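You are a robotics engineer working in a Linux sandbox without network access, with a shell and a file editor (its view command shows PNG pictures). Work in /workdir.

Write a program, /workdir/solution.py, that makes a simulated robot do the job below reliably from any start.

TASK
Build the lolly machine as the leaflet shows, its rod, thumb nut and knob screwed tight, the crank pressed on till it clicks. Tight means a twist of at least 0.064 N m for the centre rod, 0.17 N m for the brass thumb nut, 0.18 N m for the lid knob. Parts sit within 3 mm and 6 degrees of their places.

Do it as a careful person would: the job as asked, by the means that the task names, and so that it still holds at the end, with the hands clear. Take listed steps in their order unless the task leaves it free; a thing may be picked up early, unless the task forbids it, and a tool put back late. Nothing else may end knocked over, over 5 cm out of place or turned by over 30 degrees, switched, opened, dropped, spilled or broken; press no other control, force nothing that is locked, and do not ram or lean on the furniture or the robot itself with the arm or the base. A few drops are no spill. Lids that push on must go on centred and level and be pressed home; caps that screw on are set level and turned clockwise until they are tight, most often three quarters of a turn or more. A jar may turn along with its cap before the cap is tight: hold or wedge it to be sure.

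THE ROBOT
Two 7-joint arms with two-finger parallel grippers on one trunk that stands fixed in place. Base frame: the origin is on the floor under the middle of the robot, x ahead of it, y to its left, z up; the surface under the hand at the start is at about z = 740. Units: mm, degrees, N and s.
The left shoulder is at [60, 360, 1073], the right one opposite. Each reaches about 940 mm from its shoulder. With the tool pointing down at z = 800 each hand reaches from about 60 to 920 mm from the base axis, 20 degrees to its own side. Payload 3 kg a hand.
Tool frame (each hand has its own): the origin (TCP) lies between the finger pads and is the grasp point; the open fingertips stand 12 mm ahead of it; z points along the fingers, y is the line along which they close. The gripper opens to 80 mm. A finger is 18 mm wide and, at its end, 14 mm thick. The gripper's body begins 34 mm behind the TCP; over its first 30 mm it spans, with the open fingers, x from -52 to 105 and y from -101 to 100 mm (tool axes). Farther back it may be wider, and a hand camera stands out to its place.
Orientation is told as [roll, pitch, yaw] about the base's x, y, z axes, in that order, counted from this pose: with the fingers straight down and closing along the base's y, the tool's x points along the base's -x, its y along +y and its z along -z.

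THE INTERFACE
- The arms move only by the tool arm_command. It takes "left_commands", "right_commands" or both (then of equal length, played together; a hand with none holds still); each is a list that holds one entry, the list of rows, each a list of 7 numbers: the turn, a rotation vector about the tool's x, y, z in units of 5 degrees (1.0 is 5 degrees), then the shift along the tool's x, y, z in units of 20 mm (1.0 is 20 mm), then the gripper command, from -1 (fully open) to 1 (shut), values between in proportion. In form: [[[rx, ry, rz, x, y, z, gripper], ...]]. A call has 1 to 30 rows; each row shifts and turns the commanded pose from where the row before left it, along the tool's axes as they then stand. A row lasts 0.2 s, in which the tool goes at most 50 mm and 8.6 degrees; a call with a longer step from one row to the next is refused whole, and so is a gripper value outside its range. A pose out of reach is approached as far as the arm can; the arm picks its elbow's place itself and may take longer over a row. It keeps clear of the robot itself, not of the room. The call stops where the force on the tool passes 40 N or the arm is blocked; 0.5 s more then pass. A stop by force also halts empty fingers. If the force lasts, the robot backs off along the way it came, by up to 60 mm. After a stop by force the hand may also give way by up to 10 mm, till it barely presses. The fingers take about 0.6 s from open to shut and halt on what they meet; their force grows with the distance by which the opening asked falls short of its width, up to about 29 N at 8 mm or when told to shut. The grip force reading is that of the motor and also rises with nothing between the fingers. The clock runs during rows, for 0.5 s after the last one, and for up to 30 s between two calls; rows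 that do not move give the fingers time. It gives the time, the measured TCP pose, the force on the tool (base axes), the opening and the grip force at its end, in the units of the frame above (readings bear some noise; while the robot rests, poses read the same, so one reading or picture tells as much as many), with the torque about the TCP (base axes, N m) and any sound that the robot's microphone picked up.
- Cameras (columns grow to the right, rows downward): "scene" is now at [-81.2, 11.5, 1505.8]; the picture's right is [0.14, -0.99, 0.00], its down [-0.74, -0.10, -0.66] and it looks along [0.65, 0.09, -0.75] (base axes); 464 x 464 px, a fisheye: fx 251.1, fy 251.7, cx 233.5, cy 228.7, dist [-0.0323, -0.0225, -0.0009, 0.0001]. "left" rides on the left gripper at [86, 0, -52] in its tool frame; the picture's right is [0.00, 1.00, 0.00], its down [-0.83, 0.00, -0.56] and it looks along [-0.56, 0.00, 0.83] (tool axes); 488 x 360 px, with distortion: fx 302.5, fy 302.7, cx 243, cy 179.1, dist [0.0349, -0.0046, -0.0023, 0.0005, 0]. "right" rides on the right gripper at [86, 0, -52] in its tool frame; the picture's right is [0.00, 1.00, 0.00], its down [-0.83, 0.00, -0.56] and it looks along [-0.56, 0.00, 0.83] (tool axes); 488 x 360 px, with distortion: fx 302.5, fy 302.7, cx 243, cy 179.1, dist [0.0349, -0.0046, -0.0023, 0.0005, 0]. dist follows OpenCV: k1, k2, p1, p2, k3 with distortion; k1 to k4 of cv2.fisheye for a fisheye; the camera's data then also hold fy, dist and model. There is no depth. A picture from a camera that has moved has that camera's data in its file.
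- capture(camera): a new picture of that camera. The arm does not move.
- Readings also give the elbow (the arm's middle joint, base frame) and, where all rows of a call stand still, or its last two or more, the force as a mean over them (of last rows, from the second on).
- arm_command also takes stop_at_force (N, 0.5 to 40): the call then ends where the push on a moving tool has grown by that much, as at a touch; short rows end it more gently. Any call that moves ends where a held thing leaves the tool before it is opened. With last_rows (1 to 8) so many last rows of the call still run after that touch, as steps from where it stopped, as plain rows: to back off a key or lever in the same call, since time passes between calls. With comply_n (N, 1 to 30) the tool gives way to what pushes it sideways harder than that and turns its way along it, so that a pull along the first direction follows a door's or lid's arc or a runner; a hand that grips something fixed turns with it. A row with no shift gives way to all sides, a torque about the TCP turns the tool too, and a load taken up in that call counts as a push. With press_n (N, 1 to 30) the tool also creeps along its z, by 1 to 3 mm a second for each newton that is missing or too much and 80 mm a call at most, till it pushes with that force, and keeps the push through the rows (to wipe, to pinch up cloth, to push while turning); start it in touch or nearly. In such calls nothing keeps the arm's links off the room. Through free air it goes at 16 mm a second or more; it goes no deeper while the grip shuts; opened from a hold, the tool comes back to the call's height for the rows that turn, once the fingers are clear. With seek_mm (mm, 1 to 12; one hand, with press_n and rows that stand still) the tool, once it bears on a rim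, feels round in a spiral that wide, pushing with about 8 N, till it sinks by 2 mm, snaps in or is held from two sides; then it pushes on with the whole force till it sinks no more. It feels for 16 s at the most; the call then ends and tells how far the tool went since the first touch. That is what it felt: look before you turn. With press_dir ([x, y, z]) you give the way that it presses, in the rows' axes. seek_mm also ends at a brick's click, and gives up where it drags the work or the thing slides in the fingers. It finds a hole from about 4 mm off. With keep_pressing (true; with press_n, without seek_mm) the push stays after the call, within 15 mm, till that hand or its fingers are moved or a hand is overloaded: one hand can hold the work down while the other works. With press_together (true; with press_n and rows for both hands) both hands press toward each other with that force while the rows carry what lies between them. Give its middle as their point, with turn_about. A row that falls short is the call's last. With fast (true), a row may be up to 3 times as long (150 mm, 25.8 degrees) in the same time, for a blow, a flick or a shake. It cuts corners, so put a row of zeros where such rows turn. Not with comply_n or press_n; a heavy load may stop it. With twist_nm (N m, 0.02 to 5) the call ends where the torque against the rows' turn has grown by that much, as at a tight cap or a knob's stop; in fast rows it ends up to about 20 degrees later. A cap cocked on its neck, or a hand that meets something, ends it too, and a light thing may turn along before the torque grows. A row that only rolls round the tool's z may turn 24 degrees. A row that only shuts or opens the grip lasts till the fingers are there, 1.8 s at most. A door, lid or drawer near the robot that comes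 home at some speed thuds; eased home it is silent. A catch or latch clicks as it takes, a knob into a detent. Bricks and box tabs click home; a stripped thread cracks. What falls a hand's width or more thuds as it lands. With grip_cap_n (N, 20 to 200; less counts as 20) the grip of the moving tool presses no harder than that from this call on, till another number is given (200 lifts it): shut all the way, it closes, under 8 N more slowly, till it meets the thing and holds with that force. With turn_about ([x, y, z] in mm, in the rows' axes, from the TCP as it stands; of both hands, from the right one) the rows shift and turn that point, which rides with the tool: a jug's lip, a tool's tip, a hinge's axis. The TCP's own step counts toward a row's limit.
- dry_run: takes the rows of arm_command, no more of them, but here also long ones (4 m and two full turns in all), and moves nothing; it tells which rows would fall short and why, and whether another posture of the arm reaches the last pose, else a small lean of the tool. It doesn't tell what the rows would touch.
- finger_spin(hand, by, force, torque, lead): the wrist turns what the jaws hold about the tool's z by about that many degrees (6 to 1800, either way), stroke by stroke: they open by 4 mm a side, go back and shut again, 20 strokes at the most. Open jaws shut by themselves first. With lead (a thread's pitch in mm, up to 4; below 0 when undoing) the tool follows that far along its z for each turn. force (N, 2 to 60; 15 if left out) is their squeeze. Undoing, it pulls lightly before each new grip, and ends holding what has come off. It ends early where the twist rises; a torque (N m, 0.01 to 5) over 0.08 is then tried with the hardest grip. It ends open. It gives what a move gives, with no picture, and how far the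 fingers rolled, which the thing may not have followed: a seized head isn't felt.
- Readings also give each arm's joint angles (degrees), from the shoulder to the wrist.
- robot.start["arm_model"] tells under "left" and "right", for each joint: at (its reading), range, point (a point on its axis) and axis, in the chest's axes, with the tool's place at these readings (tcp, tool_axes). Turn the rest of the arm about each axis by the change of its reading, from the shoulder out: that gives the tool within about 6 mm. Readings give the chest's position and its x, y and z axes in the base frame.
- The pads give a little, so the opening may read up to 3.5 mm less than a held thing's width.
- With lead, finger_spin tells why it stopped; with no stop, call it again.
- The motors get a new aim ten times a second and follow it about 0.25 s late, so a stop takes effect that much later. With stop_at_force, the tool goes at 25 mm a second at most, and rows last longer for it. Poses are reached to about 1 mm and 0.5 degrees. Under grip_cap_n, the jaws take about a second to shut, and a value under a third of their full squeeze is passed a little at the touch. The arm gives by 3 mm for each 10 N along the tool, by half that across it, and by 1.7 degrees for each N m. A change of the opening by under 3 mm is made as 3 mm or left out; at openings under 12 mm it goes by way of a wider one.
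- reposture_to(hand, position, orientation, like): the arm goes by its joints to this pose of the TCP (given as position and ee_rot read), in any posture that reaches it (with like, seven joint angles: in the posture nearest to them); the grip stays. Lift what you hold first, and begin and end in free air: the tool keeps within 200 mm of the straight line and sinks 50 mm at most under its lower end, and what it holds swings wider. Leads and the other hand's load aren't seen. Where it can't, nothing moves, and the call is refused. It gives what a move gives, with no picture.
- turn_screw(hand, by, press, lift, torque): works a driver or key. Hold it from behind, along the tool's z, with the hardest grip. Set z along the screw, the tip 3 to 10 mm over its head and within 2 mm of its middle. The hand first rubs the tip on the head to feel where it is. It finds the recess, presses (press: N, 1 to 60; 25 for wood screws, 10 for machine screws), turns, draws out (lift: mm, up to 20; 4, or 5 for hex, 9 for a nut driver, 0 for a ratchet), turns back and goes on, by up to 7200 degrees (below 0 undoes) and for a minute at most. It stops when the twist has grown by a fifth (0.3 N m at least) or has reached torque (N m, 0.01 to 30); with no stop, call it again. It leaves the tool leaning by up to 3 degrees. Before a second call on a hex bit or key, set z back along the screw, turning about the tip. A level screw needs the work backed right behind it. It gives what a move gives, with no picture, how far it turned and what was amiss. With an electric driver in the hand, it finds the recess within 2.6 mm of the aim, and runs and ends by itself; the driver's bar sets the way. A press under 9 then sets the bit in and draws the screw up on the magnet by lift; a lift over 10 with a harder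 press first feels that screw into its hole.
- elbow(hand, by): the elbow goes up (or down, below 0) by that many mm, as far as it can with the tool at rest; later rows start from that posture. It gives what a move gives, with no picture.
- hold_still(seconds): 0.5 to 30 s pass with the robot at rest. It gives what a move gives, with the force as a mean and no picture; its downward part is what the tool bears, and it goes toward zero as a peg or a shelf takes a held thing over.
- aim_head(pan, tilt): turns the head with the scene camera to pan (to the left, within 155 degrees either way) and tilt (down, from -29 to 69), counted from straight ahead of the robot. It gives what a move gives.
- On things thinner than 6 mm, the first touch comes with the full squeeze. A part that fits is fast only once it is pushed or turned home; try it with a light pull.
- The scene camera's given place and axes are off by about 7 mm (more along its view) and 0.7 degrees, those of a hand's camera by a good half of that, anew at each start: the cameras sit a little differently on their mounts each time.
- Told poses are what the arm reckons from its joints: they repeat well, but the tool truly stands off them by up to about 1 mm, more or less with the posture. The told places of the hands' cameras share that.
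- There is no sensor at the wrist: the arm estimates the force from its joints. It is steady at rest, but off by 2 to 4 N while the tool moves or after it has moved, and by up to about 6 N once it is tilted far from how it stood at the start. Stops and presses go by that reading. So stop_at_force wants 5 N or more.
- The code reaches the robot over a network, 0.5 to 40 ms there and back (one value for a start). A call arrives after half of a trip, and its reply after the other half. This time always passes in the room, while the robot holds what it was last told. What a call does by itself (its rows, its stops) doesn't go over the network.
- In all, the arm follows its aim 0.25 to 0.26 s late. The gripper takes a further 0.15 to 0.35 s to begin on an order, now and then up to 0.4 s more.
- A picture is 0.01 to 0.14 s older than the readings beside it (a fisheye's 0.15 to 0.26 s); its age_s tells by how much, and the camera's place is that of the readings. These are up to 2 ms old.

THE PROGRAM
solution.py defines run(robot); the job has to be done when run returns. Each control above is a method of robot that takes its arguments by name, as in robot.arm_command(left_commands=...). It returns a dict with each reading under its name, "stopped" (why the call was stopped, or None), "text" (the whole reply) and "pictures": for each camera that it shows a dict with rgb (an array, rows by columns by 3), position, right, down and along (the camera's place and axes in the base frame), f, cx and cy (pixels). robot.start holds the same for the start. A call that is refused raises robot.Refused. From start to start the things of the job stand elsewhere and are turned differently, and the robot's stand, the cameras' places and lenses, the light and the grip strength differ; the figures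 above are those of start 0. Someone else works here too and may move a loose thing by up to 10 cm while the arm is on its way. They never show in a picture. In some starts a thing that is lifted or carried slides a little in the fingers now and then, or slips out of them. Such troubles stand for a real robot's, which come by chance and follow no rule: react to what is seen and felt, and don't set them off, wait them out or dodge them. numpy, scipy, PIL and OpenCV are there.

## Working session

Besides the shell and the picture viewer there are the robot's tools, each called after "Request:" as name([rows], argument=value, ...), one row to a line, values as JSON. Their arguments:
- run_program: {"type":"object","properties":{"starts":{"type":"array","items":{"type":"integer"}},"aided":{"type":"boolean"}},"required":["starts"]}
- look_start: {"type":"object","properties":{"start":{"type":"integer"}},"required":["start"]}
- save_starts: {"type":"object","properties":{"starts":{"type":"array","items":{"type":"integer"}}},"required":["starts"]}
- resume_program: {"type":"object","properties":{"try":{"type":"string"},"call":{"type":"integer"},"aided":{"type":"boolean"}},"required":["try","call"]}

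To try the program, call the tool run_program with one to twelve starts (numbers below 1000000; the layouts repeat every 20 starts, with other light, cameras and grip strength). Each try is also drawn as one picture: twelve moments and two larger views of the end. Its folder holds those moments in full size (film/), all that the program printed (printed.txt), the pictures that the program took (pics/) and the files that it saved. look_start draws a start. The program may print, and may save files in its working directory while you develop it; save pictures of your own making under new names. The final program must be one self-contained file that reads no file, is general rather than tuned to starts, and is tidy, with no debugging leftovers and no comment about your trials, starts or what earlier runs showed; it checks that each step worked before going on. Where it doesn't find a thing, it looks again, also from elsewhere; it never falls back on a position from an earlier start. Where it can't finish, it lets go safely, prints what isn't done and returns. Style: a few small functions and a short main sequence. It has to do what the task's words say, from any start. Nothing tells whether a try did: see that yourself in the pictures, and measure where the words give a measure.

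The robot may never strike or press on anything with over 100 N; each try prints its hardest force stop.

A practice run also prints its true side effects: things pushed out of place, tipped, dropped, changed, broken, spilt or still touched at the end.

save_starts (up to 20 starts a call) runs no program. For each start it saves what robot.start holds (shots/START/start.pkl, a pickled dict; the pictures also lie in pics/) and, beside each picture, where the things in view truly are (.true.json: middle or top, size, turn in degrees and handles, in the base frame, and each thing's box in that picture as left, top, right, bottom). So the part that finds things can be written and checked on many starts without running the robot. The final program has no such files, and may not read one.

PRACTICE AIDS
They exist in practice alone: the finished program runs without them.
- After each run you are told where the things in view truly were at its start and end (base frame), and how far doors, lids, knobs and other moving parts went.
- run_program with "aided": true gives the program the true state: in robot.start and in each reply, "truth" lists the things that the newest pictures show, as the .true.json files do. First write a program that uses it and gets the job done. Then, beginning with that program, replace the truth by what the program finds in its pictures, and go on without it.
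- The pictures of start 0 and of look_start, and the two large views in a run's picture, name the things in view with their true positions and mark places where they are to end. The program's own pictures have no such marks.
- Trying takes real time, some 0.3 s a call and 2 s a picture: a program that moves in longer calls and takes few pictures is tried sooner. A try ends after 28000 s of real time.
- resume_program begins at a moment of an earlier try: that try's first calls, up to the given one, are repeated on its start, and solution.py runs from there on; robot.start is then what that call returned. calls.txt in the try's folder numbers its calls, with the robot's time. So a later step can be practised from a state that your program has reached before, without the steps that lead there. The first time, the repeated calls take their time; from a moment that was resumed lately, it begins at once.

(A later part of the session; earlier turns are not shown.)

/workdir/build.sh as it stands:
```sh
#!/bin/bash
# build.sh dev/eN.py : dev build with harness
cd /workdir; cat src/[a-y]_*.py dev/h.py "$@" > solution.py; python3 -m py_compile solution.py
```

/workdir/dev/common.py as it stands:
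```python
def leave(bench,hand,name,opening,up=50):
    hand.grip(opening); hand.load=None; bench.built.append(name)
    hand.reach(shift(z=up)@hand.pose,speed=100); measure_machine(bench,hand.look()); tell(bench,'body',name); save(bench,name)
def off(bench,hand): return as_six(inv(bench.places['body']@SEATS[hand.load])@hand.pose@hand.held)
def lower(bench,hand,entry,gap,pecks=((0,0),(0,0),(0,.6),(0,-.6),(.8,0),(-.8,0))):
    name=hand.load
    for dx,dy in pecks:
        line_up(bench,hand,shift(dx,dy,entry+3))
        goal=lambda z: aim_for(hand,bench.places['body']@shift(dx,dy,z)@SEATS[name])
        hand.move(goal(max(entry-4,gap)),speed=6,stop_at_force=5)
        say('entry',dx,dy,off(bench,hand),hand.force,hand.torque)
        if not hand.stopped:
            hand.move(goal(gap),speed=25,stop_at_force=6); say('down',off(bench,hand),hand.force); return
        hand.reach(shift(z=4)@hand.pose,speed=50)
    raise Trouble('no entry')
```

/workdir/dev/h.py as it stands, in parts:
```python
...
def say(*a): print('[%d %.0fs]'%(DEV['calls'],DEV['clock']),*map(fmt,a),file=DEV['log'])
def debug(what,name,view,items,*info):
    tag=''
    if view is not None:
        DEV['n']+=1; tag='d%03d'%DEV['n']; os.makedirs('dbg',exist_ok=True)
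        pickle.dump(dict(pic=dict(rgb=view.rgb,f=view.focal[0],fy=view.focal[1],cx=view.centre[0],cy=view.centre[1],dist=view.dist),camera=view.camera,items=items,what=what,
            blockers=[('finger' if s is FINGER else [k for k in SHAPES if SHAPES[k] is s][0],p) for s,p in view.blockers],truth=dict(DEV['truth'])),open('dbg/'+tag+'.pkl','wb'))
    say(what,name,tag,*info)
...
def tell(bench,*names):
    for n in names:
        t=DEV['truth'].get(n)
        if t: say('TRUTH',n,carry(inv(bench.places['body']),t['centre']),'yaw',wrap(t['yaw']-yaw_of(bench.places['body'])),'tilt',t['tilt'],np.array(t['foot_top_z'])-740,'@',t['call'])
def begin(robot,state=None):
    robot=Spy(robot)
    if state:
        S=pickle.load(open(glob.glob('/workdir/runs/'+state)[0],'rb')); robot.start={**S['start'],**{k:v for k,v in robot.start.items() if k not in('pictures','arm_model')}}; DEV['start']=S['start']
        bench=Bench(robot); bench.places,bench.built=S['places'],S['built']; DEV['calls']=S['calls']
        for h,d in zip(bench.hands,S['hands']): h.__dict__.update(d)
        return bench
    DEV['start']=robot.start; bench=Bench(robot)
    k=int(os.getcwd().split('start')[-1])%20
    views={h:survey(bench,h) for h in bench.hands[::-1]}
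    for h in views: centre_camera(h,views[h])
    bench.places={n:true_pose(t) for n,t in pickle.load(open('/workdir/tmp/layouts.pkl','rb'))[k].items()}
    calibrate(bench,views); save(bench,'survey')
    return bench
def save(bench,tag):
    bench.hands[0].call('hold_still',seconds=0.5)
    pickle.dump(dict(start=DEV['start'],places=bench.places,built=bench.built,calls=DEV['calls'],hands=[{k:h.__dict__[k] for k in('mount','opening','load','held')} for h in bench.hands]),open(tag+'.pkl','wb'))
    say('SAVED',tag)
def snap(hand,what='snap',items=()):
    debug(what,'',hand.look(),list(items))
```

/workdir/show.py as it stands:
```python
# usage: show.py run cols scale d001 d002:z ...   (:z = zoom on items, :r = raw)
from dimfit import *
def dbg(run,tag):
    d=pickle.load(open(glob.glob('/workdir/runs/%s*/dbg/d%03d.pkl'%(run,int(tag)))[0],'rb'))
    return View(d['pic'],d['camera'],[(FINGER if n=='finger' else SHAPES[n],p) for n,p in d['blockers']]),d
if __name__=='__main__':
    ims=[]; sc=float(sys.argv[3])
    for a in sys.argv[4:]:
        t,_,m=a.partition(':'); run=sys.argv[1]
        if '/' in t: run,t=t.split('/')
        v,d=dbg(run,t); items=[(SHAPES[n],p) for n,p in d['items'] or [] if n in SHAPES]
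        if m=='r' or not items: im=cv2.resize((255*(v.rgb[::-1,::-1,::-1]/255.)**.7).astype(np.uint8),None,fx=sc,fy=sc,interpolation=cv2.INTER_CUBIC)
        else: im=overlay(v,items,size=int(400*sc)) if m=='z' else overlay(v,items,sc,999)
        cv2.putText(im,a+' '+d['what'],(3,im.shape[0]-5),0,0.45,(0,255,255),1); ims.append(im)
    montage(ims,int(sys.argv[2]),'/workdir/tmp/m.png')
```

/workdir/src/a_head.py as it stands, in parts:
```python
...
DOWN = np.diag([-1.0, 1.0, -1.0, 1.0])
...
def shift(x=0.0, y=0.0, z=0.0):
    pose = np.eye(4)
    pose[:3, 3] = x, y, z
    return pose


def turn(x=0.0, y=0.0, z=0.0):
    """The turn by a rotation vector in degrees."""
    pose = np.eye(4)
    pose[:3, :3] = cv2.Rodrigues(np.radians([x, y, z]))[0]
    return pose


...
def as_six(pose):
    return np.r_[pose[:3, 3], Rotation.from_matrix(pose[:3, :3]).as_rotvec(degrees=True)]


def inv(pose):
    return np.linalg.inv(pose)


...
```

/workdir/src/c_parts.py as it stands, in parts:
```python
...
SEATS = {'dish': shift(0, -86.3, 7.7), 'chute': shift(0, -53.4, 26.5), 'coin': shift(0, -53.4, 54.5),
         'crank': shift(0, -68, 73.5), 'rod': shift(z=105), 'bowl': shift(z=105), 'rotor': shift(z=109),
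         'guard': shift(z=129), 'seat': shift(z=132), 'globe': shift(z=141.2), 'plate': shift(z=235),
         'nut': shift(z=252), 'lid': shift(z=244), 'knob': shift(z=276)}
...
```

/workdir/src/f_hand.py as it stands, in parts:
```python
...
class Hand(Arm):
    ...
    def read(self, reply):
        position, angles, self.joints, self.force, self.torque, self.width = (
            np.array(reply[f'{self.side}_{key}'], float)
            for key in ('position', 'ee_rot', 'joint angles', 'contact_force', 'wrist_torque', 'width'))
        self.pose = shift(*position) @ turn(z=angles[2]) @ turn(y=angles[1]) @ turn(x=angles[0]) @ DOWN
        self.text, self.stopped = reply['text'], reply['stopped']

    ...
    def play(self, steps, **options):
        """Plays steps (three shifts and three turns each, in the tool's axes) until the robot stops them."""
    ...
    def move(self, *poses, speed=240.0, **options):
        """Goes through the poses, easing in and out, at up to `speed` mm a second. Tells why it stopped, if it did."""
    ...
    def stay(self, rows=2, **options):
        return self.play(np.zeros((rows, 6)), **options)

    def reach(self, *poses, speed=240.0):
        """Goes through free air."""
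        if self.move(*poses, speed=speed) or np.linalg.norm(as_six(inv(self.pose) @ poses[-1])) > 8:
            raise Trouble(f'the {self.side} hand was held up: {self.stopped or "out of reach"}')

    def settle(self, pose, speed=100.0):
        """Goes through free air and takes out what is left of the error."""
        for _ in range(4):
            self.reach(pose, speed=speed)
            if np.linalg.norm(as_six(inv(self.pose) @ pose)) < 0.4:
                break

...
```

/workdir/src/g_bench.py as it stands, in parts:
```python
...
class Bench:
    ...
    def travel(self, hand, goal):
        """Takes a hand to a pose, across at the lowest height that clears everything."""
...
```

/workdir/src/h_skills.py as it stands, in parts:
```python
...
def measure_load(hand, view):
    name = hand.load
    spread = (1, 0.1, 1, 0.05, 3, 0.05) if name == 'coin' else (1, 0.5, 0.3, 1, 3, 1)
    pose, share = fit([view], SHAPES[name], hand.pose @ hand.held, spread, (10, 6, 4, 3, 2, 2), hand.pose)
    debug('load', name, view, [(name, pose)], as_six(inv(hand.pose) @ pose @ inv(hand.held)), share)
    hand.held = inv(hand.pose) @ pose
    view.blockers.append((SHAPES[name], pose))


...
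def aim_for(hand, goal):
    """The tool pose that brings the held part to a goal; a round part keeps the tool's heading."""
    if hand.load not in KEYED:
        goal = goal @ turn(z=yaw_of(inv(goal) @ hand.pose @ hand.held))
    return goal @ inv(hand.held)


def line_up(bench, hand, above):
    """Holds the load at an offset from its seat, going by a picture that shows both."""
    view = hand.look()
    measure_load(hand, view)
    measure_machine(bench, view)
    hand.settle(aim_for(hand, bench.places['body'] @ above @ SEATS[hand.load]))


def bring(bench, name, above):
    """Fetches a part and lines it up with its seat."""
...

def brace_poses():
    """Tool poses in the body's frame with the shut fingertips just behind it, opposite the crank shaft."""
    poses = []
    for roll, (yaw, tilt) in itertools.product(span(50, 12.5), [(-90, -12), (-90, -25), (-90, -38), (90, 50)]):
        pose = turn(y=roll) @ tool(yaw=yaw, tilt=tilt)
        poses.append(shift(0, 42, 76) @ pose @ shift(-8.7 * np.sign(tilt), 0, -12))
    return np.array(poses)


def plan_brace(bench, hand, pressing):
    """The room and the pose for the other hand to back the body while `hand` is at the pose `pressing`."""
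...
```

```bash
cd /workdir && python3 - <<'E'
s=open('/workdir/src/h_skills.py').read()
s=s.replace("(1, 0.1, 1, 0.05, 3, 0.05) if name == 'coin' else (1, 0.5, 0.3, 1, 3, 1)","(1, 0.1, 0.05, 0.05, 3, 0.05) if name == 'coin' else (1, 0.5, 0.05, 1, 3, 1)")
s=s.replace('''def brace_poses():''','''def slot_in(bench, hand, gap):
    """Enters a plate corner first, along the slot's back wall, and lowers it to `gap` above its seat."""
    mouth = bench.places['body'] @ shift(0, -53.4, 82)
    corner = [(-17.5, -2, 4, 11), (-17.5, -2, -4.5, 11), (-17.5, 1, -4.5, 11), (-25.2, 1, -4.5, 11),
              (-25.8, 1, -5, 6), (-25.8, 0.6, -6, 3), (-25, 0, -8, 0)]
    path = [aim_for(hand, mouth @ shift(x, y, z) @ turn(y=-lean) @ shift(x=25)) for x, y, z, lean in corner]
    hand.settle(path[0])
    for pose in path[1:]:
        hand.move(pose, speed=25, stop_at_force=12)
        debug('slot', '', None, None, as_six(inv(mouth) @ hand.pose @ hand.held @ shift(x=-25)), hand.force @ mouth[:3, :3])
    hand.move(aim_for(hand, bench.places['body'] @ shift(z=gap) @ SEATS[hand.load]), speed=25, stop_at_force=8)


def brace_poses():''')
open('/workdir/src/h_skills.py','w').write(s)
s=open('/workdir/dev/h.py').read()
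s=s.replace("""glob.glob('/workdir/runs/'+state)[0]""","""glob.glob('/workdir/runs/'+state.replace('#',os.getcwd().split('start')[-1]))[0]""")
open('/workdir/dev/h.py','w').write(s)
E
cat > dev/e8.py <<'E'
def run(robot):
    bench=begin(robot)
    hand=bring(bench,'dish',shift(z=20)); lower(bench,hand,5.7,1); leave(bench,hand,'dish',50)
    hand=bring(bench,'chute',shift(z=66)); slot_in(bench,hand,42); say('down',off(bench,hand)); leave(bench,hand,'chute',58)
    hand=bring(bench,'coin',shift(z=38)); slot_in(bench,hand,13); say('down',off(bench,hand)); leave(bench,hand,'coin',9)
    hand=bring(bench,'crank',shift(y=-16)); save(bench,'crank0')
    other=bench.other(hand); B=bench.places['body']
    room,pose=plan_brace(bench,hand,aim_for(hand,B@SEATS['crank'])); say('brace',room,as_six(inv(B)@pose@inv(DOWN)))
    other.opening=0; away=B@shift(0,25,0)@inv(B)
    bench.travel(other,away@pose); snap(other)
    other.move(B@shift(0,-3,0)@inv(B)@pose,speed=15,stop_at_force=5); say('braced',as_six(inv(B)@other.pose@inv(pose)@B),other.force@B[:3,:3])
    line_up(bench,hand,shift(y=-11)); save(bench,'crank1')
E
./build.sh dev/common.py dev/e8.py
```

```text
(no output)
```

Request:
run_program(starts=[22,42,62], aided=true)

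```text
start 22: the program ran to its end; ended at 194 s after 172 calls; force stops 0; side effects: lolly crank is still touched; picture: runs/022_start22/film.png
truly, at the start (base frame, mm): lolly machine body middle [647.0, -18.0, 798.0], turned -94.0 degrees; catch dish middle [795.0, -144.0, 749.0], turned -37.0 degrees; chute plate middle [447.0, -14.0, 752.0], turned -41.0 degrees; coin mechanism middle [496.0, 169.0, 771.0], turned -89.0 degrees; feed bowl middle [712.0, 156.0, 757.0], turned -131.0 degrees; portion rotor middle [670.0, 299.0, 750.0], turned -35.0 degrees; rotor guard middle [425.0, 176.0, 749.0], turned 3.0 degrees; globe seat middle [589.0, -395.0, 748.0], turned 45.0 degrees; clear globe middle [785.0, -305.0, 790.0], turned -35.0 degrees; globe top plate middle [721.0, -442.0, 749.0], turned 49.0 degrees; domed lid middle [668.0, -139.0, 756.0], turned 87.0 degrees; crank handle middle [602.0, 343.0, 748.0], turned 103.0 degrees; centre rod middle [506.0, 84.0, 838.0], turned -89.0 degrees; lid knob middle [569.0, -162.0, 751.0], turned -50.0 degrees; timber parts holder middle [505.0, 179.0, 757.0], turned -89.0 degrees
truly, at the end (base frame, mm): lolly machine body middle [651.0, -15.0, 798.0], turned -96.0 degrees; catch dish middle [592.0, -10.0, 757.0], turned -111.0 degrees; chute plate middle [616.0, -13.0, 780.0], turned -95.0 degrees; coin mechanism middle [615.0, -11.0, 817.0], turned -96.0 degrees; feed bowl middle [712.0, 156.0, 757.0], turned -131.0 degrees; portion rotor middle [670.0, 299.0, 750.0], turned -35.0 degrees; rotor guard middle [425.0, 176.0, 749.0], turned 3.0 degrees; globe seat middle [589.0, -395.0, 748.0], turned 45.0 degrees; clear globe middle [785.0, -305.0, 790.0], turned -35.0 degrees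; globe top plate middle [721.0, -442.0, 749.0], turned 49.0 degrees; domed lid middle [668.0, -139.0, 756.0], turned 87.0 degrees; crank handle middle [589.0, -9.0, 813.0], turned -96.0 degrees; centre rod middle [508.0, 85.0, 838.0], turned -89.0 degrees; timber parts holder middle [505.0, 180.0, 757.0], turned -89.0 degrees; lolly machine leaflet middle [983.0, 115.0, 873.0], turned -77.0 degrees

start 42: the program crashed; ended at 166 s after 154 calls; force stops 0; side effects: none; picture: runs/022_start42/film.png
truly, at the start (base frame, mm): lolly machine body middle [647.0, -18.0, 798.0], turned -94.0 degrees; catch dish middle [795.0, -144.0, 749.0], turned -37.0 degrees; chute plate middle [447.0, -14.0, 752.0], turned -41.0 degrees; coin mechanism middle [496.0, 169.0, 771.0], turned -89.0 degrees; feed bowl middle [712.0, 156.0, 757.0], turned -131.0 degrees; portion rotor middle [670.0, 299.0, 750.0], turned -35.0 degrees; rotor guard middle [425.0, 176.0, 749.0], turned 3.0 degrees; globe seat middle [589.0, -395.0, 748.0], turned 45.0 degrees; clear globe middle [785.0, -305.0, 790.0], turned -35.0 degrees; globe top plate middle [721.0, -442.0, 749.0], turned 49.0 degrees; domed lid middle [668.0, -139.0, 756.0], turned 87.0 degrees; crank handle middle [602.0, 343.0, 748.0], turned 103.0 degrees; centre rod middle [506.0, 84.0, 838.0], turned -89.0 degrees; lid knob middle [569.0, -162.0, 751.0], turned -50.0 degrees; timber parts holder middle [505.0, 179.0, 757.0], turned -89.0 degrees
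truly, at the end (base frame, mm): lolly machine body middle [649.0, -17.0, 798.0], turned -95.0 degrees; catch dish middle [590.0, -12.0, 757.0], turned -105.0 degrees; coin mechanism middle [613.0, -14.0, 817.0], turned -95.0 degrees; feed bowl middle [712.0, 156.0, 757.0], turned -131.0 degrees; portion rotor middle [679.0, 278.0, 750.0], turned -55.0 degrees; rotor guard middle [425.0, 176.0, 749.0], turned 3.0 degrees; globe seat middle [589.0, -395.0, 748.0], turned 45.0 degrees; clear globe middle [785.0, -305.0, 790.0], turned -35.0 degrees; globe top plate middle [721.0, -442.0, 749.0], turned 49.0 degrees; domed lid middle [668.0, -139.0, 756.0], turned 87.0 degrees; crank handle middle [759.0, 375.0, 753.0], turned -96.0 degrees; centre rod middle [506.0, 84.0, 838.0], turned -89.0 degrees; timber parts holder middle [504.0, 179.0, 757.0], turned -89.0 degrees; lolly machine leaflet middle [983.0, 115.0, 873.0], turned -77.0 degrees
Traceback (most recent call last):
  File "solution.py", line 904, in run
    hand=bring(bench,'crank',shift(y=-16)); save(bench,'crank0')
  File "solution.py", line 745, in bring
    bench.travel(hand, bench.places['body'] @ above @ SEATS[name] @ in_machine_turn @ inv(hand.held))
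    ~~~~~~~~~~~~^^^^^^^^^^^^^^^^^^^^^^^^^^^^^^^^^^^^^^^^^^^^^^^^^^^^^^^^^^^^^^^^^^^^^^^^^^^^^^^^^^^^^
  File "solution.py", line 647, in travel
    hand.reach(*route[0][:-4])
    ~~~~~~~~~~^^^^^^^^^^^^^^^^
  File "solution.py", line 540, in reach
    raise Trouble(f'the {self.side} hand was held up: {self.stopped or "out of reach"}')
<run_path>.Trouble: the left hand was held up: stopped in row 5 (left hand): the held thing left the tool; the commanded pose is now the measured one

start 62: the program crashed; ended at 173 s after 160 calls; force stops 0; side effects: lolly crank is still touched; picture: runs/022_start62/film.png
truly, at the start (base frame, mm): lolly machine body middle [647.0, -18.0, 798.0], turned -94.0 degrees; catch dish middle [795.0, -144.0, 749.0], turned -37.0 degrees; chute plate middle [447.0, -15.0, 752.0], turned -41.0 degrees; coin mechanism middle [496.0, 169.0, 771.0], turned -89.0 degrees; feed bowl middle [712.0, 156.0, 757.0], turned -131.0 degrees; portion rotor middle [670.0, 299.0, 750.0], turned -35.0 degrees; rotor guard middle [425.0, 176.0, 749.0], turned 2.0 degrees; globe seat middle [589.0, -395.0, 748.0], turned 45.0 degrees; clear globe middle [784.0, -305.0, 790.0], turned -35.0 degrees; globe top plate middle [721.0, -442.0, 749.0], turned 49.0 degrees; domed lid middle [668.0, -139.0, 756.0], turned 87.0 degrees; crank handle middle [602.0, 342.0, 748.0], turned 103.0 degrees; centre rod middle [506.0, 84.0, 838.0], turned -89.0 degrees; brass thumb nut middle [460.0, -156.0, 747.0], turned -55.0 degrees; lid knob middle [569.0, -163.0, 751.0], turned -50.0 degrees; timber parts holder middle [505.0, 179.0, 757.0], turned -89.0 degrees
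truly, at the end (base frame, mm): lolly machine body middle [649.0, -19.0, 798.0], turned -94.0 degrees; catch dish middle [590.0, -16.0, 757.0], turned -110.0 degrees; chute plate middle [615.0, -17.0, 780.0], turned -94.0 degrees; coin mechanism middle [613.0, -17.0, 817.0], turned -94.0 degrees; feed bowl middle [712.0, 156.0, 757.0], turned -131.0 degrees; portion rotor middle [670.0, 299.0, 750.0], turned -35.0 degrees; rotor guard middle [425.0, 176.0, 749.0], turned 2.0 degrees; globe seat middle [589.0, -395.0, 748.0], turned 45.0 degrees; clear globe middle [784.0, -305.0, 790.0], turned -35.0 degrees; globe top plate middle [721.0, -442.0, 749.0], turned 49.0 degrees; domed lid middle [668.0, -139.0, 756.0], turned 87.0 degrees; crank handle middle [579.0, -14.0, 814.0], turned -94.0 degrees; centre rod middle [507.0, 85.0, 838.0], turned -89.0 degrees; timber parts holder middle [505.0, 179.0, 757.0], turned -89.0 degrees; lolly machine leaflet middle [983.0, 115.0, 873.0], turned -77.0 degrees
Traceback (most recent call last):
  File "solution.py", line 908, in run
    bench.travel(other,away@pose); snap(other)
    ~~~~~~~~~~~~^^^^^^^^^^^^^^^^^
  File "solution.py", line 649, in travel
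    raise Trouble(f'the {hand.side} hand finds no clear way')
<run_path>.Trouble: the right hand finds no clear way
```

```bash
cd /workdir; for s in 22 42 62; do echo == $s; ./lg 022_start$s 170 | grep -v "TRUTH body\|plan\|dish\|machine\|calib\|gripped"; done
```

```text
== 22
[37 41s] SAVED survey
[65 73s] entry 0 0 [ -0.31  -0.18   1.32   0.12  -0.01 -15.66] [0.1 0.3 0.3] [-0.02 -0.15  0.06]
[66 74s] down [  0.09  -0.15   1.32   0.12  -0.01 -15.66] [-1.1  0.6  0.5]
[75 84s] measure chute d007 [ 0.11 -0.34  0.1   0.   -0.11 -0.38] 0.55
[83 95s] load chute d008 [-0.4   0.01 -0.01  0.07  1.06  0.11] 0.77
[92 102s] slot   [-17.32  -2.72  -5.02   0.11 -11.21   0.04] [-1.26  0.81  1.5 ]
[93 103s] slot   [-17.48   0.49  -4.25  -0.4  -11.    -0.15] [-3.22 -2.64  0.  ]
[94 104s] slot   [-24.47   0.97  -5.02  -0.1  -10.91  -0.2 ] [ 0.29 -2.59 -0.1 ]
[95 105s] slot   [-26.17   1.23  -4.46   0.38  -6.05   0.16] [-0.12 -1.11  0.  ]
[96 106s] slot   [-26.31   1.24  -6.66  -0.07  -3.02   0.09] [-1.74  0.48 -0.1 ]
[97 107s] slot   [-25.3    0.5   -6.98   0.04   0.    -0.01] [-3.64  1.84  0.3 ]
[98 108s] down [-0.24  0.36 42.82  0.14  0.1  -0.03]
[102 112s] TRUTH chute [  0.63 -61.64  40.1 ] yaw 0.13 tilt 0 [26. 54.] @ 102
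[103 113s] SAVED chute
[109 123s] measure coin d011 [-0.14  1.05 -0.04  0.    0.06  1.77] 0.52
[120 136s] load coin d012 [-1.07 -0.03 -0.    0.   -2.04 -0.  ] 0.5
[129 143s] slot   [-16.35  -1.94  -4.77   0.26 -10.94  -0.3 ] [ 1.59 -1.19 -0.2 ]
[130 144s] slot   [-18.05   1.09  -4.32  -0.28 -11.14   0.26] [-0.45 -2.04 -0.9 ]
[131 145s] slot   [-24.     0.7   -3.92   0.3  -11.14   0.1 ] [2.86 0.71 0.  ]
[132 146s] slot   [-25.13   0.58  -4.87  -0.23  -6.14  -0.42] [ 2.76 -2.1   0.2 ]
[133 147s] slot   [-26.6    0.82  -6.27  -0.    -2.74  -0.02] [ 1.92 -1.56 -1.5 ]
[134 148s] slot   [-26.78   0.92  -7.91   0.1    0.16   0.08] [-1.38 -3.01  0.5 ]
[135 149s] down [-0.81  0.31 13.02  0.2   0.26 -0.03]
[139 152s] TRUTH coin [ -0.92 -63.25  77.05] yaw -1.1 tilt 91 [ 54. 100.] @ 139
[140 153s] SAVED coin
[144 158s] measure crank d015 [ 0.83 -1.13  0.27  0.    0.1   0.4 ] 0.59
[155 174s] load crank d016 [-0.66 -0.06 -0.    0.03  1.3   0.07] 0.62
[160 178s] SAVED crank0
[160 178s] brace 20.13 [  6.04  53.    83.88 -37.94  20.   -82.29]
[164 186s] snap  d018
[165 189s] braced [-0.26 -1.65 -0.43  0.18  0.11 -0.37] [-2.75  3.45 -0.5 ]
[167 190s] load crank d019 [-0.1   0.06  0.   -0.03  1.4  -0.13] 0.61
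[172 194s] SAVED crank1
== 42
[37 40s] SAVED survey
[65 72s] entry 0 0 [  0.8    0.33   1.66  -0.35   0.08 -16.23] [-0.9  0.5 -1. ] [ 0.22 -0.22 -0.05]
[66 73s] down [ -0.27  -0.7    1.57   0.15   0.01 -16.22] [ 0.4  1.4 -0.8]
[75 83s] measure chute d007 [-0.32 -0.1   0.03  0.   -0.12 -0.42] 0.62
[86 96s] load chute d008 [-0.08  0.07  0.01  0.09  1.84 -0.57] 0.63
[95 103s] slot   [-17.9   -2.62  -4.16  -0.15 -10.81   0.23] [ 0.49 -1.17 -1.  ]
[96 103s] slot   [-16.89   0.34  -4.69  -0.35 -10.89   0.27] [ 1.75 -1.87 -2.3 ]
[97 104s] slot   [-25.31   1.11  -4.5   -0.02 -11.5   -0.14] [ 0.43 -2.98 -1.4 ]
[98 105s] slot   [-25.98   1.41  -5.11   0.22  -5.73  -0.37] [ 1.55 -1.99 -1.5 ]
[99 106s] slot   [-25.49   0.8   -6.17  -0.18  -2.88   0.24] [ 0.85 -0.64 -0.9 ]
[100 107s] slot   [-25.39   0.85  -8.09   0.36  -0.35  -0.22] [-0.46  0.77 -2.2 ]
[101 108s] down [-0.11  0.71 43.96  0.16  0.34  0.24]
[105 112s] TRUTH chute [  0.26 -61.15  39.92] yaw -0.32 tilt 2 [25. 54.] @ 105
[106 113s] SAVED chute
[112 123s] measure coin d011 [ 0.06 -0.34  0.01 -0.   -0.01 -0.32] 0.54
[123 136s] load coin d012 [ 0.18 -0.04  0.    0.    0.44 -0.01] 0.42
[132 143s] slot   [-16.41  -1.96  -4.41  -0.1  -11.16   0.05] [ 0.39  0.13 -0.3 ]
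[133 144s] slot   [-18.27   0.1   -4.98  -0.1  -11.06   0.05] [ 0.38 -0.97 -1.6 ]
[134 144s] slot   [-24.19   1.13  -3.91  -0.2  -11.16   0.04] [-0.49 -2.65 -0.4 ]
[135 146s] slot   [-25.83   1.5   -4.55   0.08  -6.16  -0.23] [ 2.66 -0.59 -1.6 ]
[136 146s] slot   [-26.16   1.09  -6.97  -0.01  -2.76  -0.13] [ 0.87  0.37 -0.7 ]
[137 147s] slot   [-25.69   0.1   -7.4   -0.     0.04   0.37] [ 0.43 -0.37 -2.8 ]
[138 148s] down [-0.23  0.01 12.89 -0.    0.24 -0.13]
[142 151s] TRUTH coin [  0.03 -62.8   76.84] yaw -0.06 tilt 92 [ 53. 100.] @ 142
[143 152s] SAVED coin
[147 158s] measure crank d015 [ 0.16 -0.83  0.2   0.   -0.26 -1.04] 0.54
[154 166s]    > arm_command heard: thud | stopped in row 5 (left hand): the held thing left the tool; the commanded pose is now the measured one
== 62
[37 40s] SAVED survey
[62 70s] entry 0 0 [ -0.06  -0.27   2.26  -0.01  -0.03 -16.05] [ 3.4 -1.6  0.8] [0.21 0.44 0.26]
[63 70s] down [  0.05  -0.37   1.06  -0.01  -0.03 -16.05] [ 2.3 -0.8  0.8]
[72 80s] measure chute d007 [ 0.23  0.05 -0.    0.   -0.09 -0.32] 0.67
[83 93s] load chute d008 [-0.01 -0.05 -0.   -0.15 -1.45 -0.21] 0.77
[92 100s] slot   [-17.75  -2.62  -4.48  -0.16 -10.7    0.08] [-0.57  0.96 -0.8 ]
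[93 100s] slot   [-17.71   0.81  -4.54  -0.23 -11.18  -0.38] [-1.06  0.83 -2.4 ]
[94 101s] slot   [-25.24   0.92  -3.75   0.15 -10.62   0.13] [ 1.48 -1.1   0.5 ]
[95 102s] slot   [-25.5    0.95  -5.51   0.03  -6.36  -0.02] [ 1.45 -2.11 -1.  ]
[96 103s] slot   [-26.     1.08  -5.78   0.22  -2.99  -0.15] [-1.46 -0.6  -0.5 ]
[97 104s] slot   [-24.97   0.12  -7.43   0.25   0.2    0.18] [-0.21  1.59 -2.9 ]
[98 105s] down [-0.2   0.3  42.98 -0.35  0.2   0.18]
[102 109s] TRUTH chute [  0.1  -61.72  39.87] yaw -0.08 tilt 1 [26. 54.] @ 102
[103 110s] SAVED chute
[109 120s] measure coin d011 [ 0.05  0.42 -0.01 -0.    0.04  1.21] 0.46
[120 132s] load coin d012 [ 0.31  0.04  0.   -0.01  0.59  0.  ] 0.66
[129 139s] slot   [-16.8   -1.26  -5.05   0.18 -11.21  -0.26] [-2.87 -0.51 -1.  ]
[130 140s] slot   [-17.74   0.01  -4.08  -0.29 -11.31  -0.11] [-2.15 -0.76 -0.5 ]
[131 141s] slot   [-25.17   1.39  -4.41  -0.   -10.71  -0.18] [-0.33 -2.43 -1.8 ]
[132 142s] slot   [-25.83   1.24  -4.41   0.23  -6.01   0.33] [-0.94 -0.87 -0.9 ]
[133 143s] slot   [-26.2    0.43  -6.18   0.01  -3.01   0.02] [-2.05  0.55  0.4 ]
[134 144s] slot   [-25.46   0.53  -8.78  -0.29   0.09   0.01] [-4.89 -0.25 -1.2 ]
[135 145s] down [-0.15  0.18 14.29  0.21  0.39  0.02]
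[139 148s] TRUTH coin [  0.35 -63.15  76.78] yaw 0.05 tilt 92 [ 53. 100.] @ 139
[140 149s] SAVED coin
[144 154s] measure crank d015 [ 0.52 -1.01  0.24  0.    0.22  0.87] 0.73
[155 169s] load crank d016 [-1.27  0.   -0.01 -0.21  1.94  0.2 ] 0.62
[160 173s] SAVED crank0
[160 173s] brace 17.77 [  4.38  54.96  81.71 -46.77   9.81 -77.07]
```

```bash
cd /workdir && tail -8 runs/022_start42/calls.txt | cut -c1-400; python3 show.py 022_start22 3 1.2 15:z 16:z 18:r 19:r 19:z 20:z
```

```text
147 157.5 s capture
148 159.0 s arm_command
149 160.1 s arm_command
150 160.8 s arm_command
151 161.5 s arm_command
152 163.2 s arm_command
153 164.5 s arm_command
154 165.9 s arm_command
```

View /workdir/tmp/m.png

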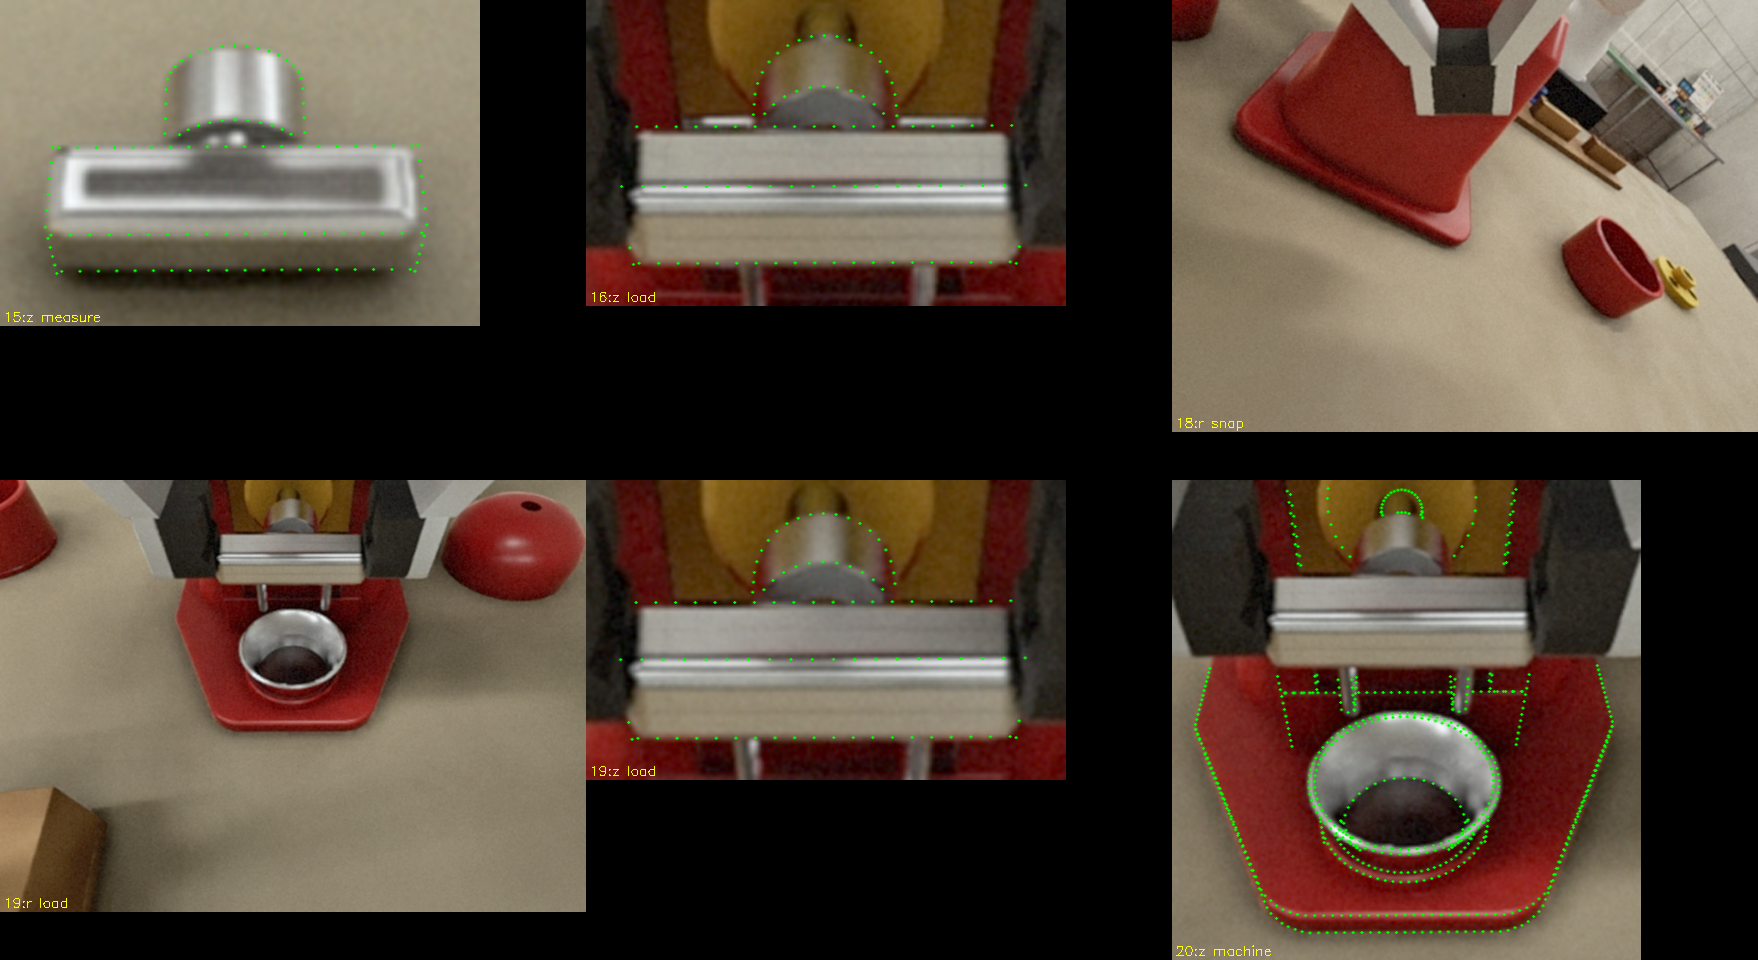

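View /workdir/runs/022_start42/film.png

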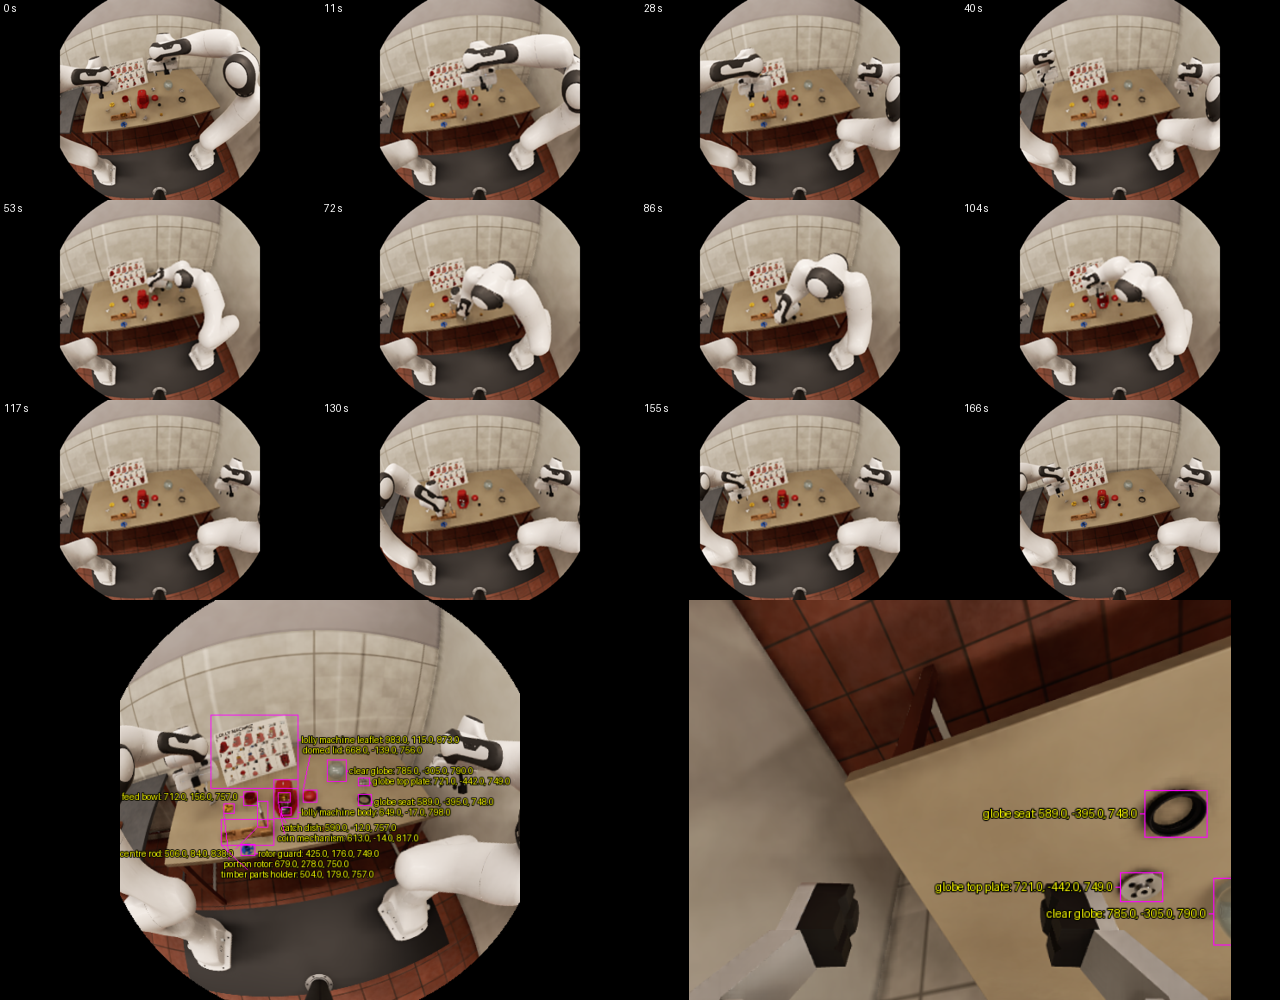

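```bash
cd /workdir && cat > dev/e9.py <<'E'
def run(robot):
    bench=begin(robot,'022_start#/crank1.pkl'); hand=bench.hands[0]; other=bench.hands[1]; B=bench.places['body']
    say(off(bench,hand))
    hand.move(aim_for(hand,B@shift(y=0)@SEATS['crank']),speed=6,stop_at_force=6); say('touch',off(bench,hand),hand.force@B[:3,:3],other.force)
    snap(hand)
    hand.stay(10,press_n=28,seek_mm=3,press_dir=[-1,0,0]); say('sought',off(bench,hand),hand.force@B[:3,:3],hand.width)
    snap(hand); tell(bench,'body','coin','crank')
    leave(bench,hand,'crank',50)
    snap(other)
E
./build.sh dev/common.py dev/e9.py
```

```text
(no output)
```

Request:
resume_program(try="022_start22", call=172, aided=true)

```text
start 22: the program ran to its end; ended at 209 s after 13 calls; force stops 0; side effects: none; picture: runs/023_start22/film.png
truly, at the start (base frame, mm): lolly machine body middle [647.0, -18.0, 798.0], turned -94.0 degrees; catch dish middle [795.0, -144.0, 749.0], turned -37.0 degrees; chute plate middle [447.0, -14.0, 752.0], turned -41.0 degrees; coin mechanism middle [496.0, 169.0, 771.0], turned -89.0 degrees; feed bowl middle [712.0, 156.0, 757.0], turned -131.0 degrees; portion rotor middle [670.0, 299.0, 750.0], turned -35.0 degrees; rotor guard middle [425.0, 176.0, 749.0], turned 3.0 degrees; globe seat middle [589.0, -395.0, 748.0], turned 45.0 degrees; clear globe middle [785.0, -305.0, 790.0], turned -35.0 degrees; globe top plate middle [721.0, -442.0, 749.0], turned 49.0 degrees; domed lid middle [668.0, -139.0, 756.0], turned 87.0 degrees; crank handle middle [602.0, 343.0, 748.0], turned 103.0 degrees; centre rod middle [506.0, 84.0, 838.0], turned -89.0 degrees; lid knob middle [569.0, -162.0, 751.0], turned -50.0 degrees; timber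 parts holder middle [505.0, 179.0, 757.0], turned -89.0 degrees
truly, at the end (base frame, mm): lolly machine body middle [659.0, -18.0, 798.0], turned -97.0 degrees; catch dish middle [600.0, -12.0, 757.0], turned -113.0 degrees; chute plate middle [624.0, -15.0, 780.0], turned -96.0 degrees; coin mechanism middle [623.0, -14.0, 817.0], turned -97.0 degrees; feed bowl middle [712.0, 156.0, 757.0], turned -131.0 degrees; portion rotor middle [670.0, 299.0, 750.0], turned -35.0 degrees; rotor guard middle [425.0, 176.0, 749.0], turned 3.0 degrees; globe seat middle [589.0, -395.0, 748.0], turned 45.0 degrees; clear globe middle [785.0, -305.0, 790.0], turned -35.0 degrees; globe top plate middle [721.0, -442.0, 749.0], turned 49.0 degrees; domed lid middle [668.0, -139.0, 756.0], turned 87.0 degrees; crank handle middle [608.0, -12.0, 811.0], turned -97.0 degrees; centre rod middle [508.0, 85.0, 838.0], turned -89.0 degrees; lid knob middle [569.0, -162.0, 751.0], turned -50.0 degrees; timber parts holder middle [505.0, 180.0, 757.0], turned -89.0 degrees; lolly machine leaflet middle [983.0, 115.0, 873.0], turned -77.0 degrees
```

```bash
cd /workdir; ./lg 023 330; python3 show.py 023 3 1.2 1:r 2:r 3:r
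```

```text
[172 0s] [ -0.11 -10.77   0.18  -0.31  -0.1   -0.23]
[173 196s] touch [-0.56 -0.61 -0.66 -0.11  0.2   0.28] [-1.03 -3.01 -1.2 ] [3.  1.9 0. ]
[175 197s] snap  d001
[176 203s]    > arm_command left hand out of reach, approached as far as the arm can: row 10 (row 10: the arm would meet the robot's body; short by 0.0 mm and 0.0 degrees) | the left tool went since the first touch: [24.6, -3.2, 0.9] | heard: snap | stopped in row 10 (left hand): it sank and bears again, or is held from two side
[176 203s] sought [ 1.28 24.5  -0.66 -2.81  0.03 -1.33] [-2.46 -3.74 -1.4 ] 38.9
[178 204s] snap  d002
[178 204s] TRUTH body [  2.12 -19.33  57.96] yaw -1.69 tilt 0 [  0. 117.] @ 178
[178 204s] TRUTH coin [  1.38 -54.55  76.96] yaw -1.69 tilt 90 [ 54. 100.] @ 178
[178 204s] TRUTH crank [  0.78 -69.67  71.96] yaw -1.69 tilt 90 [64. 80.] @ 178
[182 207s] machine  d003 [ 3.14  1.66  0.02 -2.25] [0.23 0.2  0.1  0.4  0.18]
[182 207s] TRUTH body [ -0.2  -21.01  57.94] yaw 0.56 tilt 0 [  0. 117.] @ 182
[182 207s] TRUTH crank [  0.43 -71.37  70.94] yaw 0.56 tilt 92 [62. 79.] @ 182
[183 208s] SAVED crank
[185 209s] snap  d004
```

View /workdir/tmp/m.png

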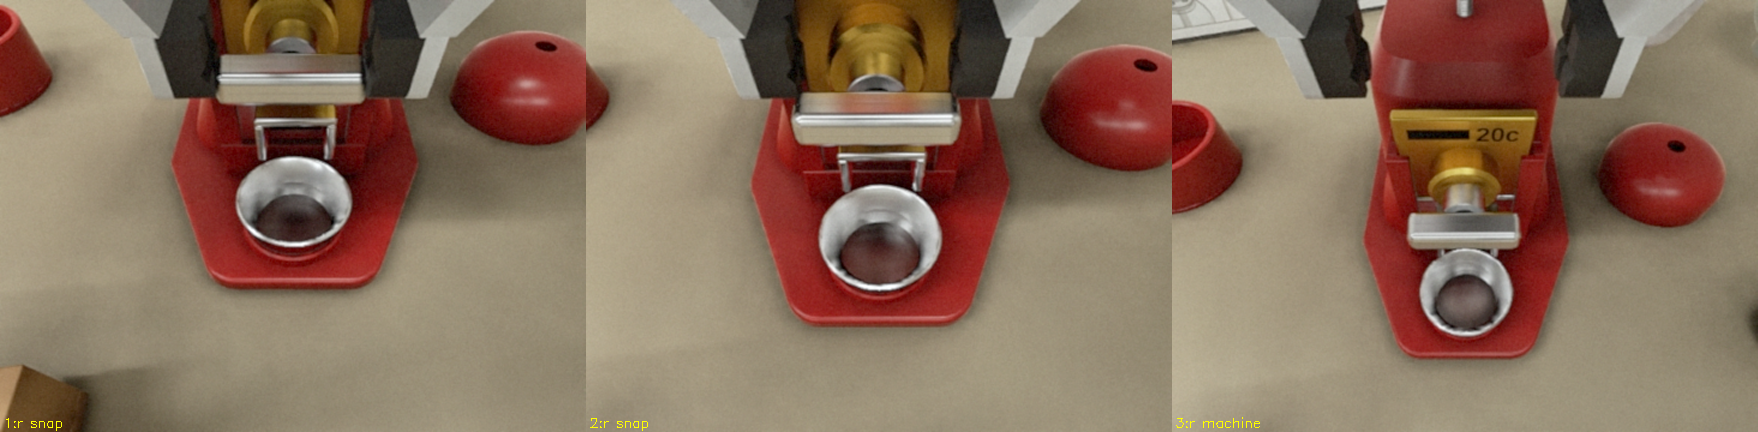

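```bash
cd /workdir && cat > dev/e9.py <<'E'
def run(robot):
    bench=begin(robot,'022_start#/crank1.pkl'); hand=bench.hands[0]; other=bench.hands[1]; B=bench.places['body']
    for i in range(16):
        hand.play([np.array([-1,0,0,0,0,0.])]*2); say(i,off(bench,hand),hand.force@B[:3,:3])
        if 'snap' in hand.text: break
    snap(hand); tell(bench,'body','coin','crank')
    hand.stay(3,press_n=1,press_dir=[-1,0,0]); say('relax',off(bench,hand),hand.force@B[:3,:3])
    snap(hand); tell(bench,'body','coin','crank')
    leave(bench,hand,'crank',50)
    other.reach(B@shift(0,30,30)@inv(B)@other.pose,speed=100)
    hand=bring(bench,'rod',shift(z=20)); save(bench,'rod0')
E
./build.sh dev/common.py dev/e9.py
```

```text
(no output)
```

Request:
resume_program(try="022_start22", call=172, aided=true)

```text
start 22: the program crashed; ended at 214 s after 23 calls; force stops 0; side effects: none; picture: runs/024_start22/film.png
truly, at the start (base frame, mm): lolly machine body middle [647.0, -18.0, 798.0], turned -94.0 degrees; catch dish middle [795.0, -144.0, 749.0], turned -37.0 degrees; chute plate middle [447.0, -14.0, 752.0], turned -41.0 degrees; coin mechanism middle [496.0, 169.0, 771.0], turned -89.0 degrees; feed bowl middle [712.0, 156.0, 757.0], turned -131.0 degrees; portion rotor middle [670.0, 299.0, 750.0], turned -35.0 degrees; rotor guard middle [425.0, 176.0, 749.0], turned 3.0 degrees; globe seat middle [589.0, -395.0, 748.0], turned 45.0 degrees; clear globe middle [785.0, -305.0, 790.0], turned -35.0 degrees; globe top plate middle [721.0, -442.0, 749.0], turned 49.0 degrees; domed lid middle [668.0, -139.0, 756.0], turned 87.0 degrees; crank handle middle [602.0, 343.0, 748.0], turned 103.0 degrees; centre rod middle [506.0, 84.0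, 838.0], turned -89.0 degrees; lid knob middle [569.0, -162.0, 751.0], turned -50.0 degrees; timber parts holder middle [505.0, 179.0, 757.0], turned -89.0 degrees
truly, at the end (base frame, mm): lolly machine body middle [651.0, -16.0, 798.0], turned -96.0 degrees; catch dish middle [592.0, -10.0, 757.0], turned -112.0 degrees; chute plate middle [616.0, -13.0, 780.0], turned -96.0 degrees; coin mechanism middle [615.0, -13.0, 817.0], turned -96.0 degrees; feed bowl middle [712.0, 156.0, 757.0], turned -131.0 degrees; portion rotor middle [670.0, 299.0, 750.0], turned -35.0 degrees; rotor guard middle [425.0, 176.0, 749.0], turned 3.0 degrees; globe seat middle [589.0, -395.0, 748.0], turned 45.0 degrees; clear globe middle [785.0, -305.0, 790.0], turned -35.0 degrees; globe top plate middle [721.0, -442.0, 749.0], turned 49.0 degrees; domed lid middle [668.0, -139.0, 756.0], turned 87.0 degrees; crank handle middle [601.0, -11.0, 811.0], turned -96.0 degrees; centre rod middle [508.0, 85.0, 838.0], turned -89.0 degrees; lid knob middle [569.0, -162.0, 751.0], turned -50.0 degrees; lolly machine leaflet middle [983.0, 115.0, 873.0], turned -77.0 degrees; timber parts holder middle [505.0, 180.0, 757.0], turned -89.0 degrees
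Traceback (most recent call last):
  File "solution.py", line 909, in run
    hand=bring(bench,'rod',shift(z=20)); save(bench,'rod0')
  File "solution.py", line 744, in bring
    take(bench, hand, name, grip)
    ~~~~^^^^^^^^^^^^^^^^^^^^^^^^^
  File "solution.py", line 687, in take
    bench.park(bench.other(hand))
    ~~~~~~~~~~^^^^^^^^^^^^^^^^^^^
  File "solution.py", line 654, in park
    self.travel(hand, rest)
    ~~~~~~~~~~~^^^^^^^^^^^^
  File "solution.py", line 647, in travel
    hand.reach(*route[0][:-4])
    ~~~~~~~~~~^^^^^^^^^^^^^^^^
  File "solution.py", line 540, in reach
    raise Trouble(f'the {self.side} hand was held up: {self.stopped or "out of reach"}')
<run_path>.Trouble: the left hand was held up: out of reach
```

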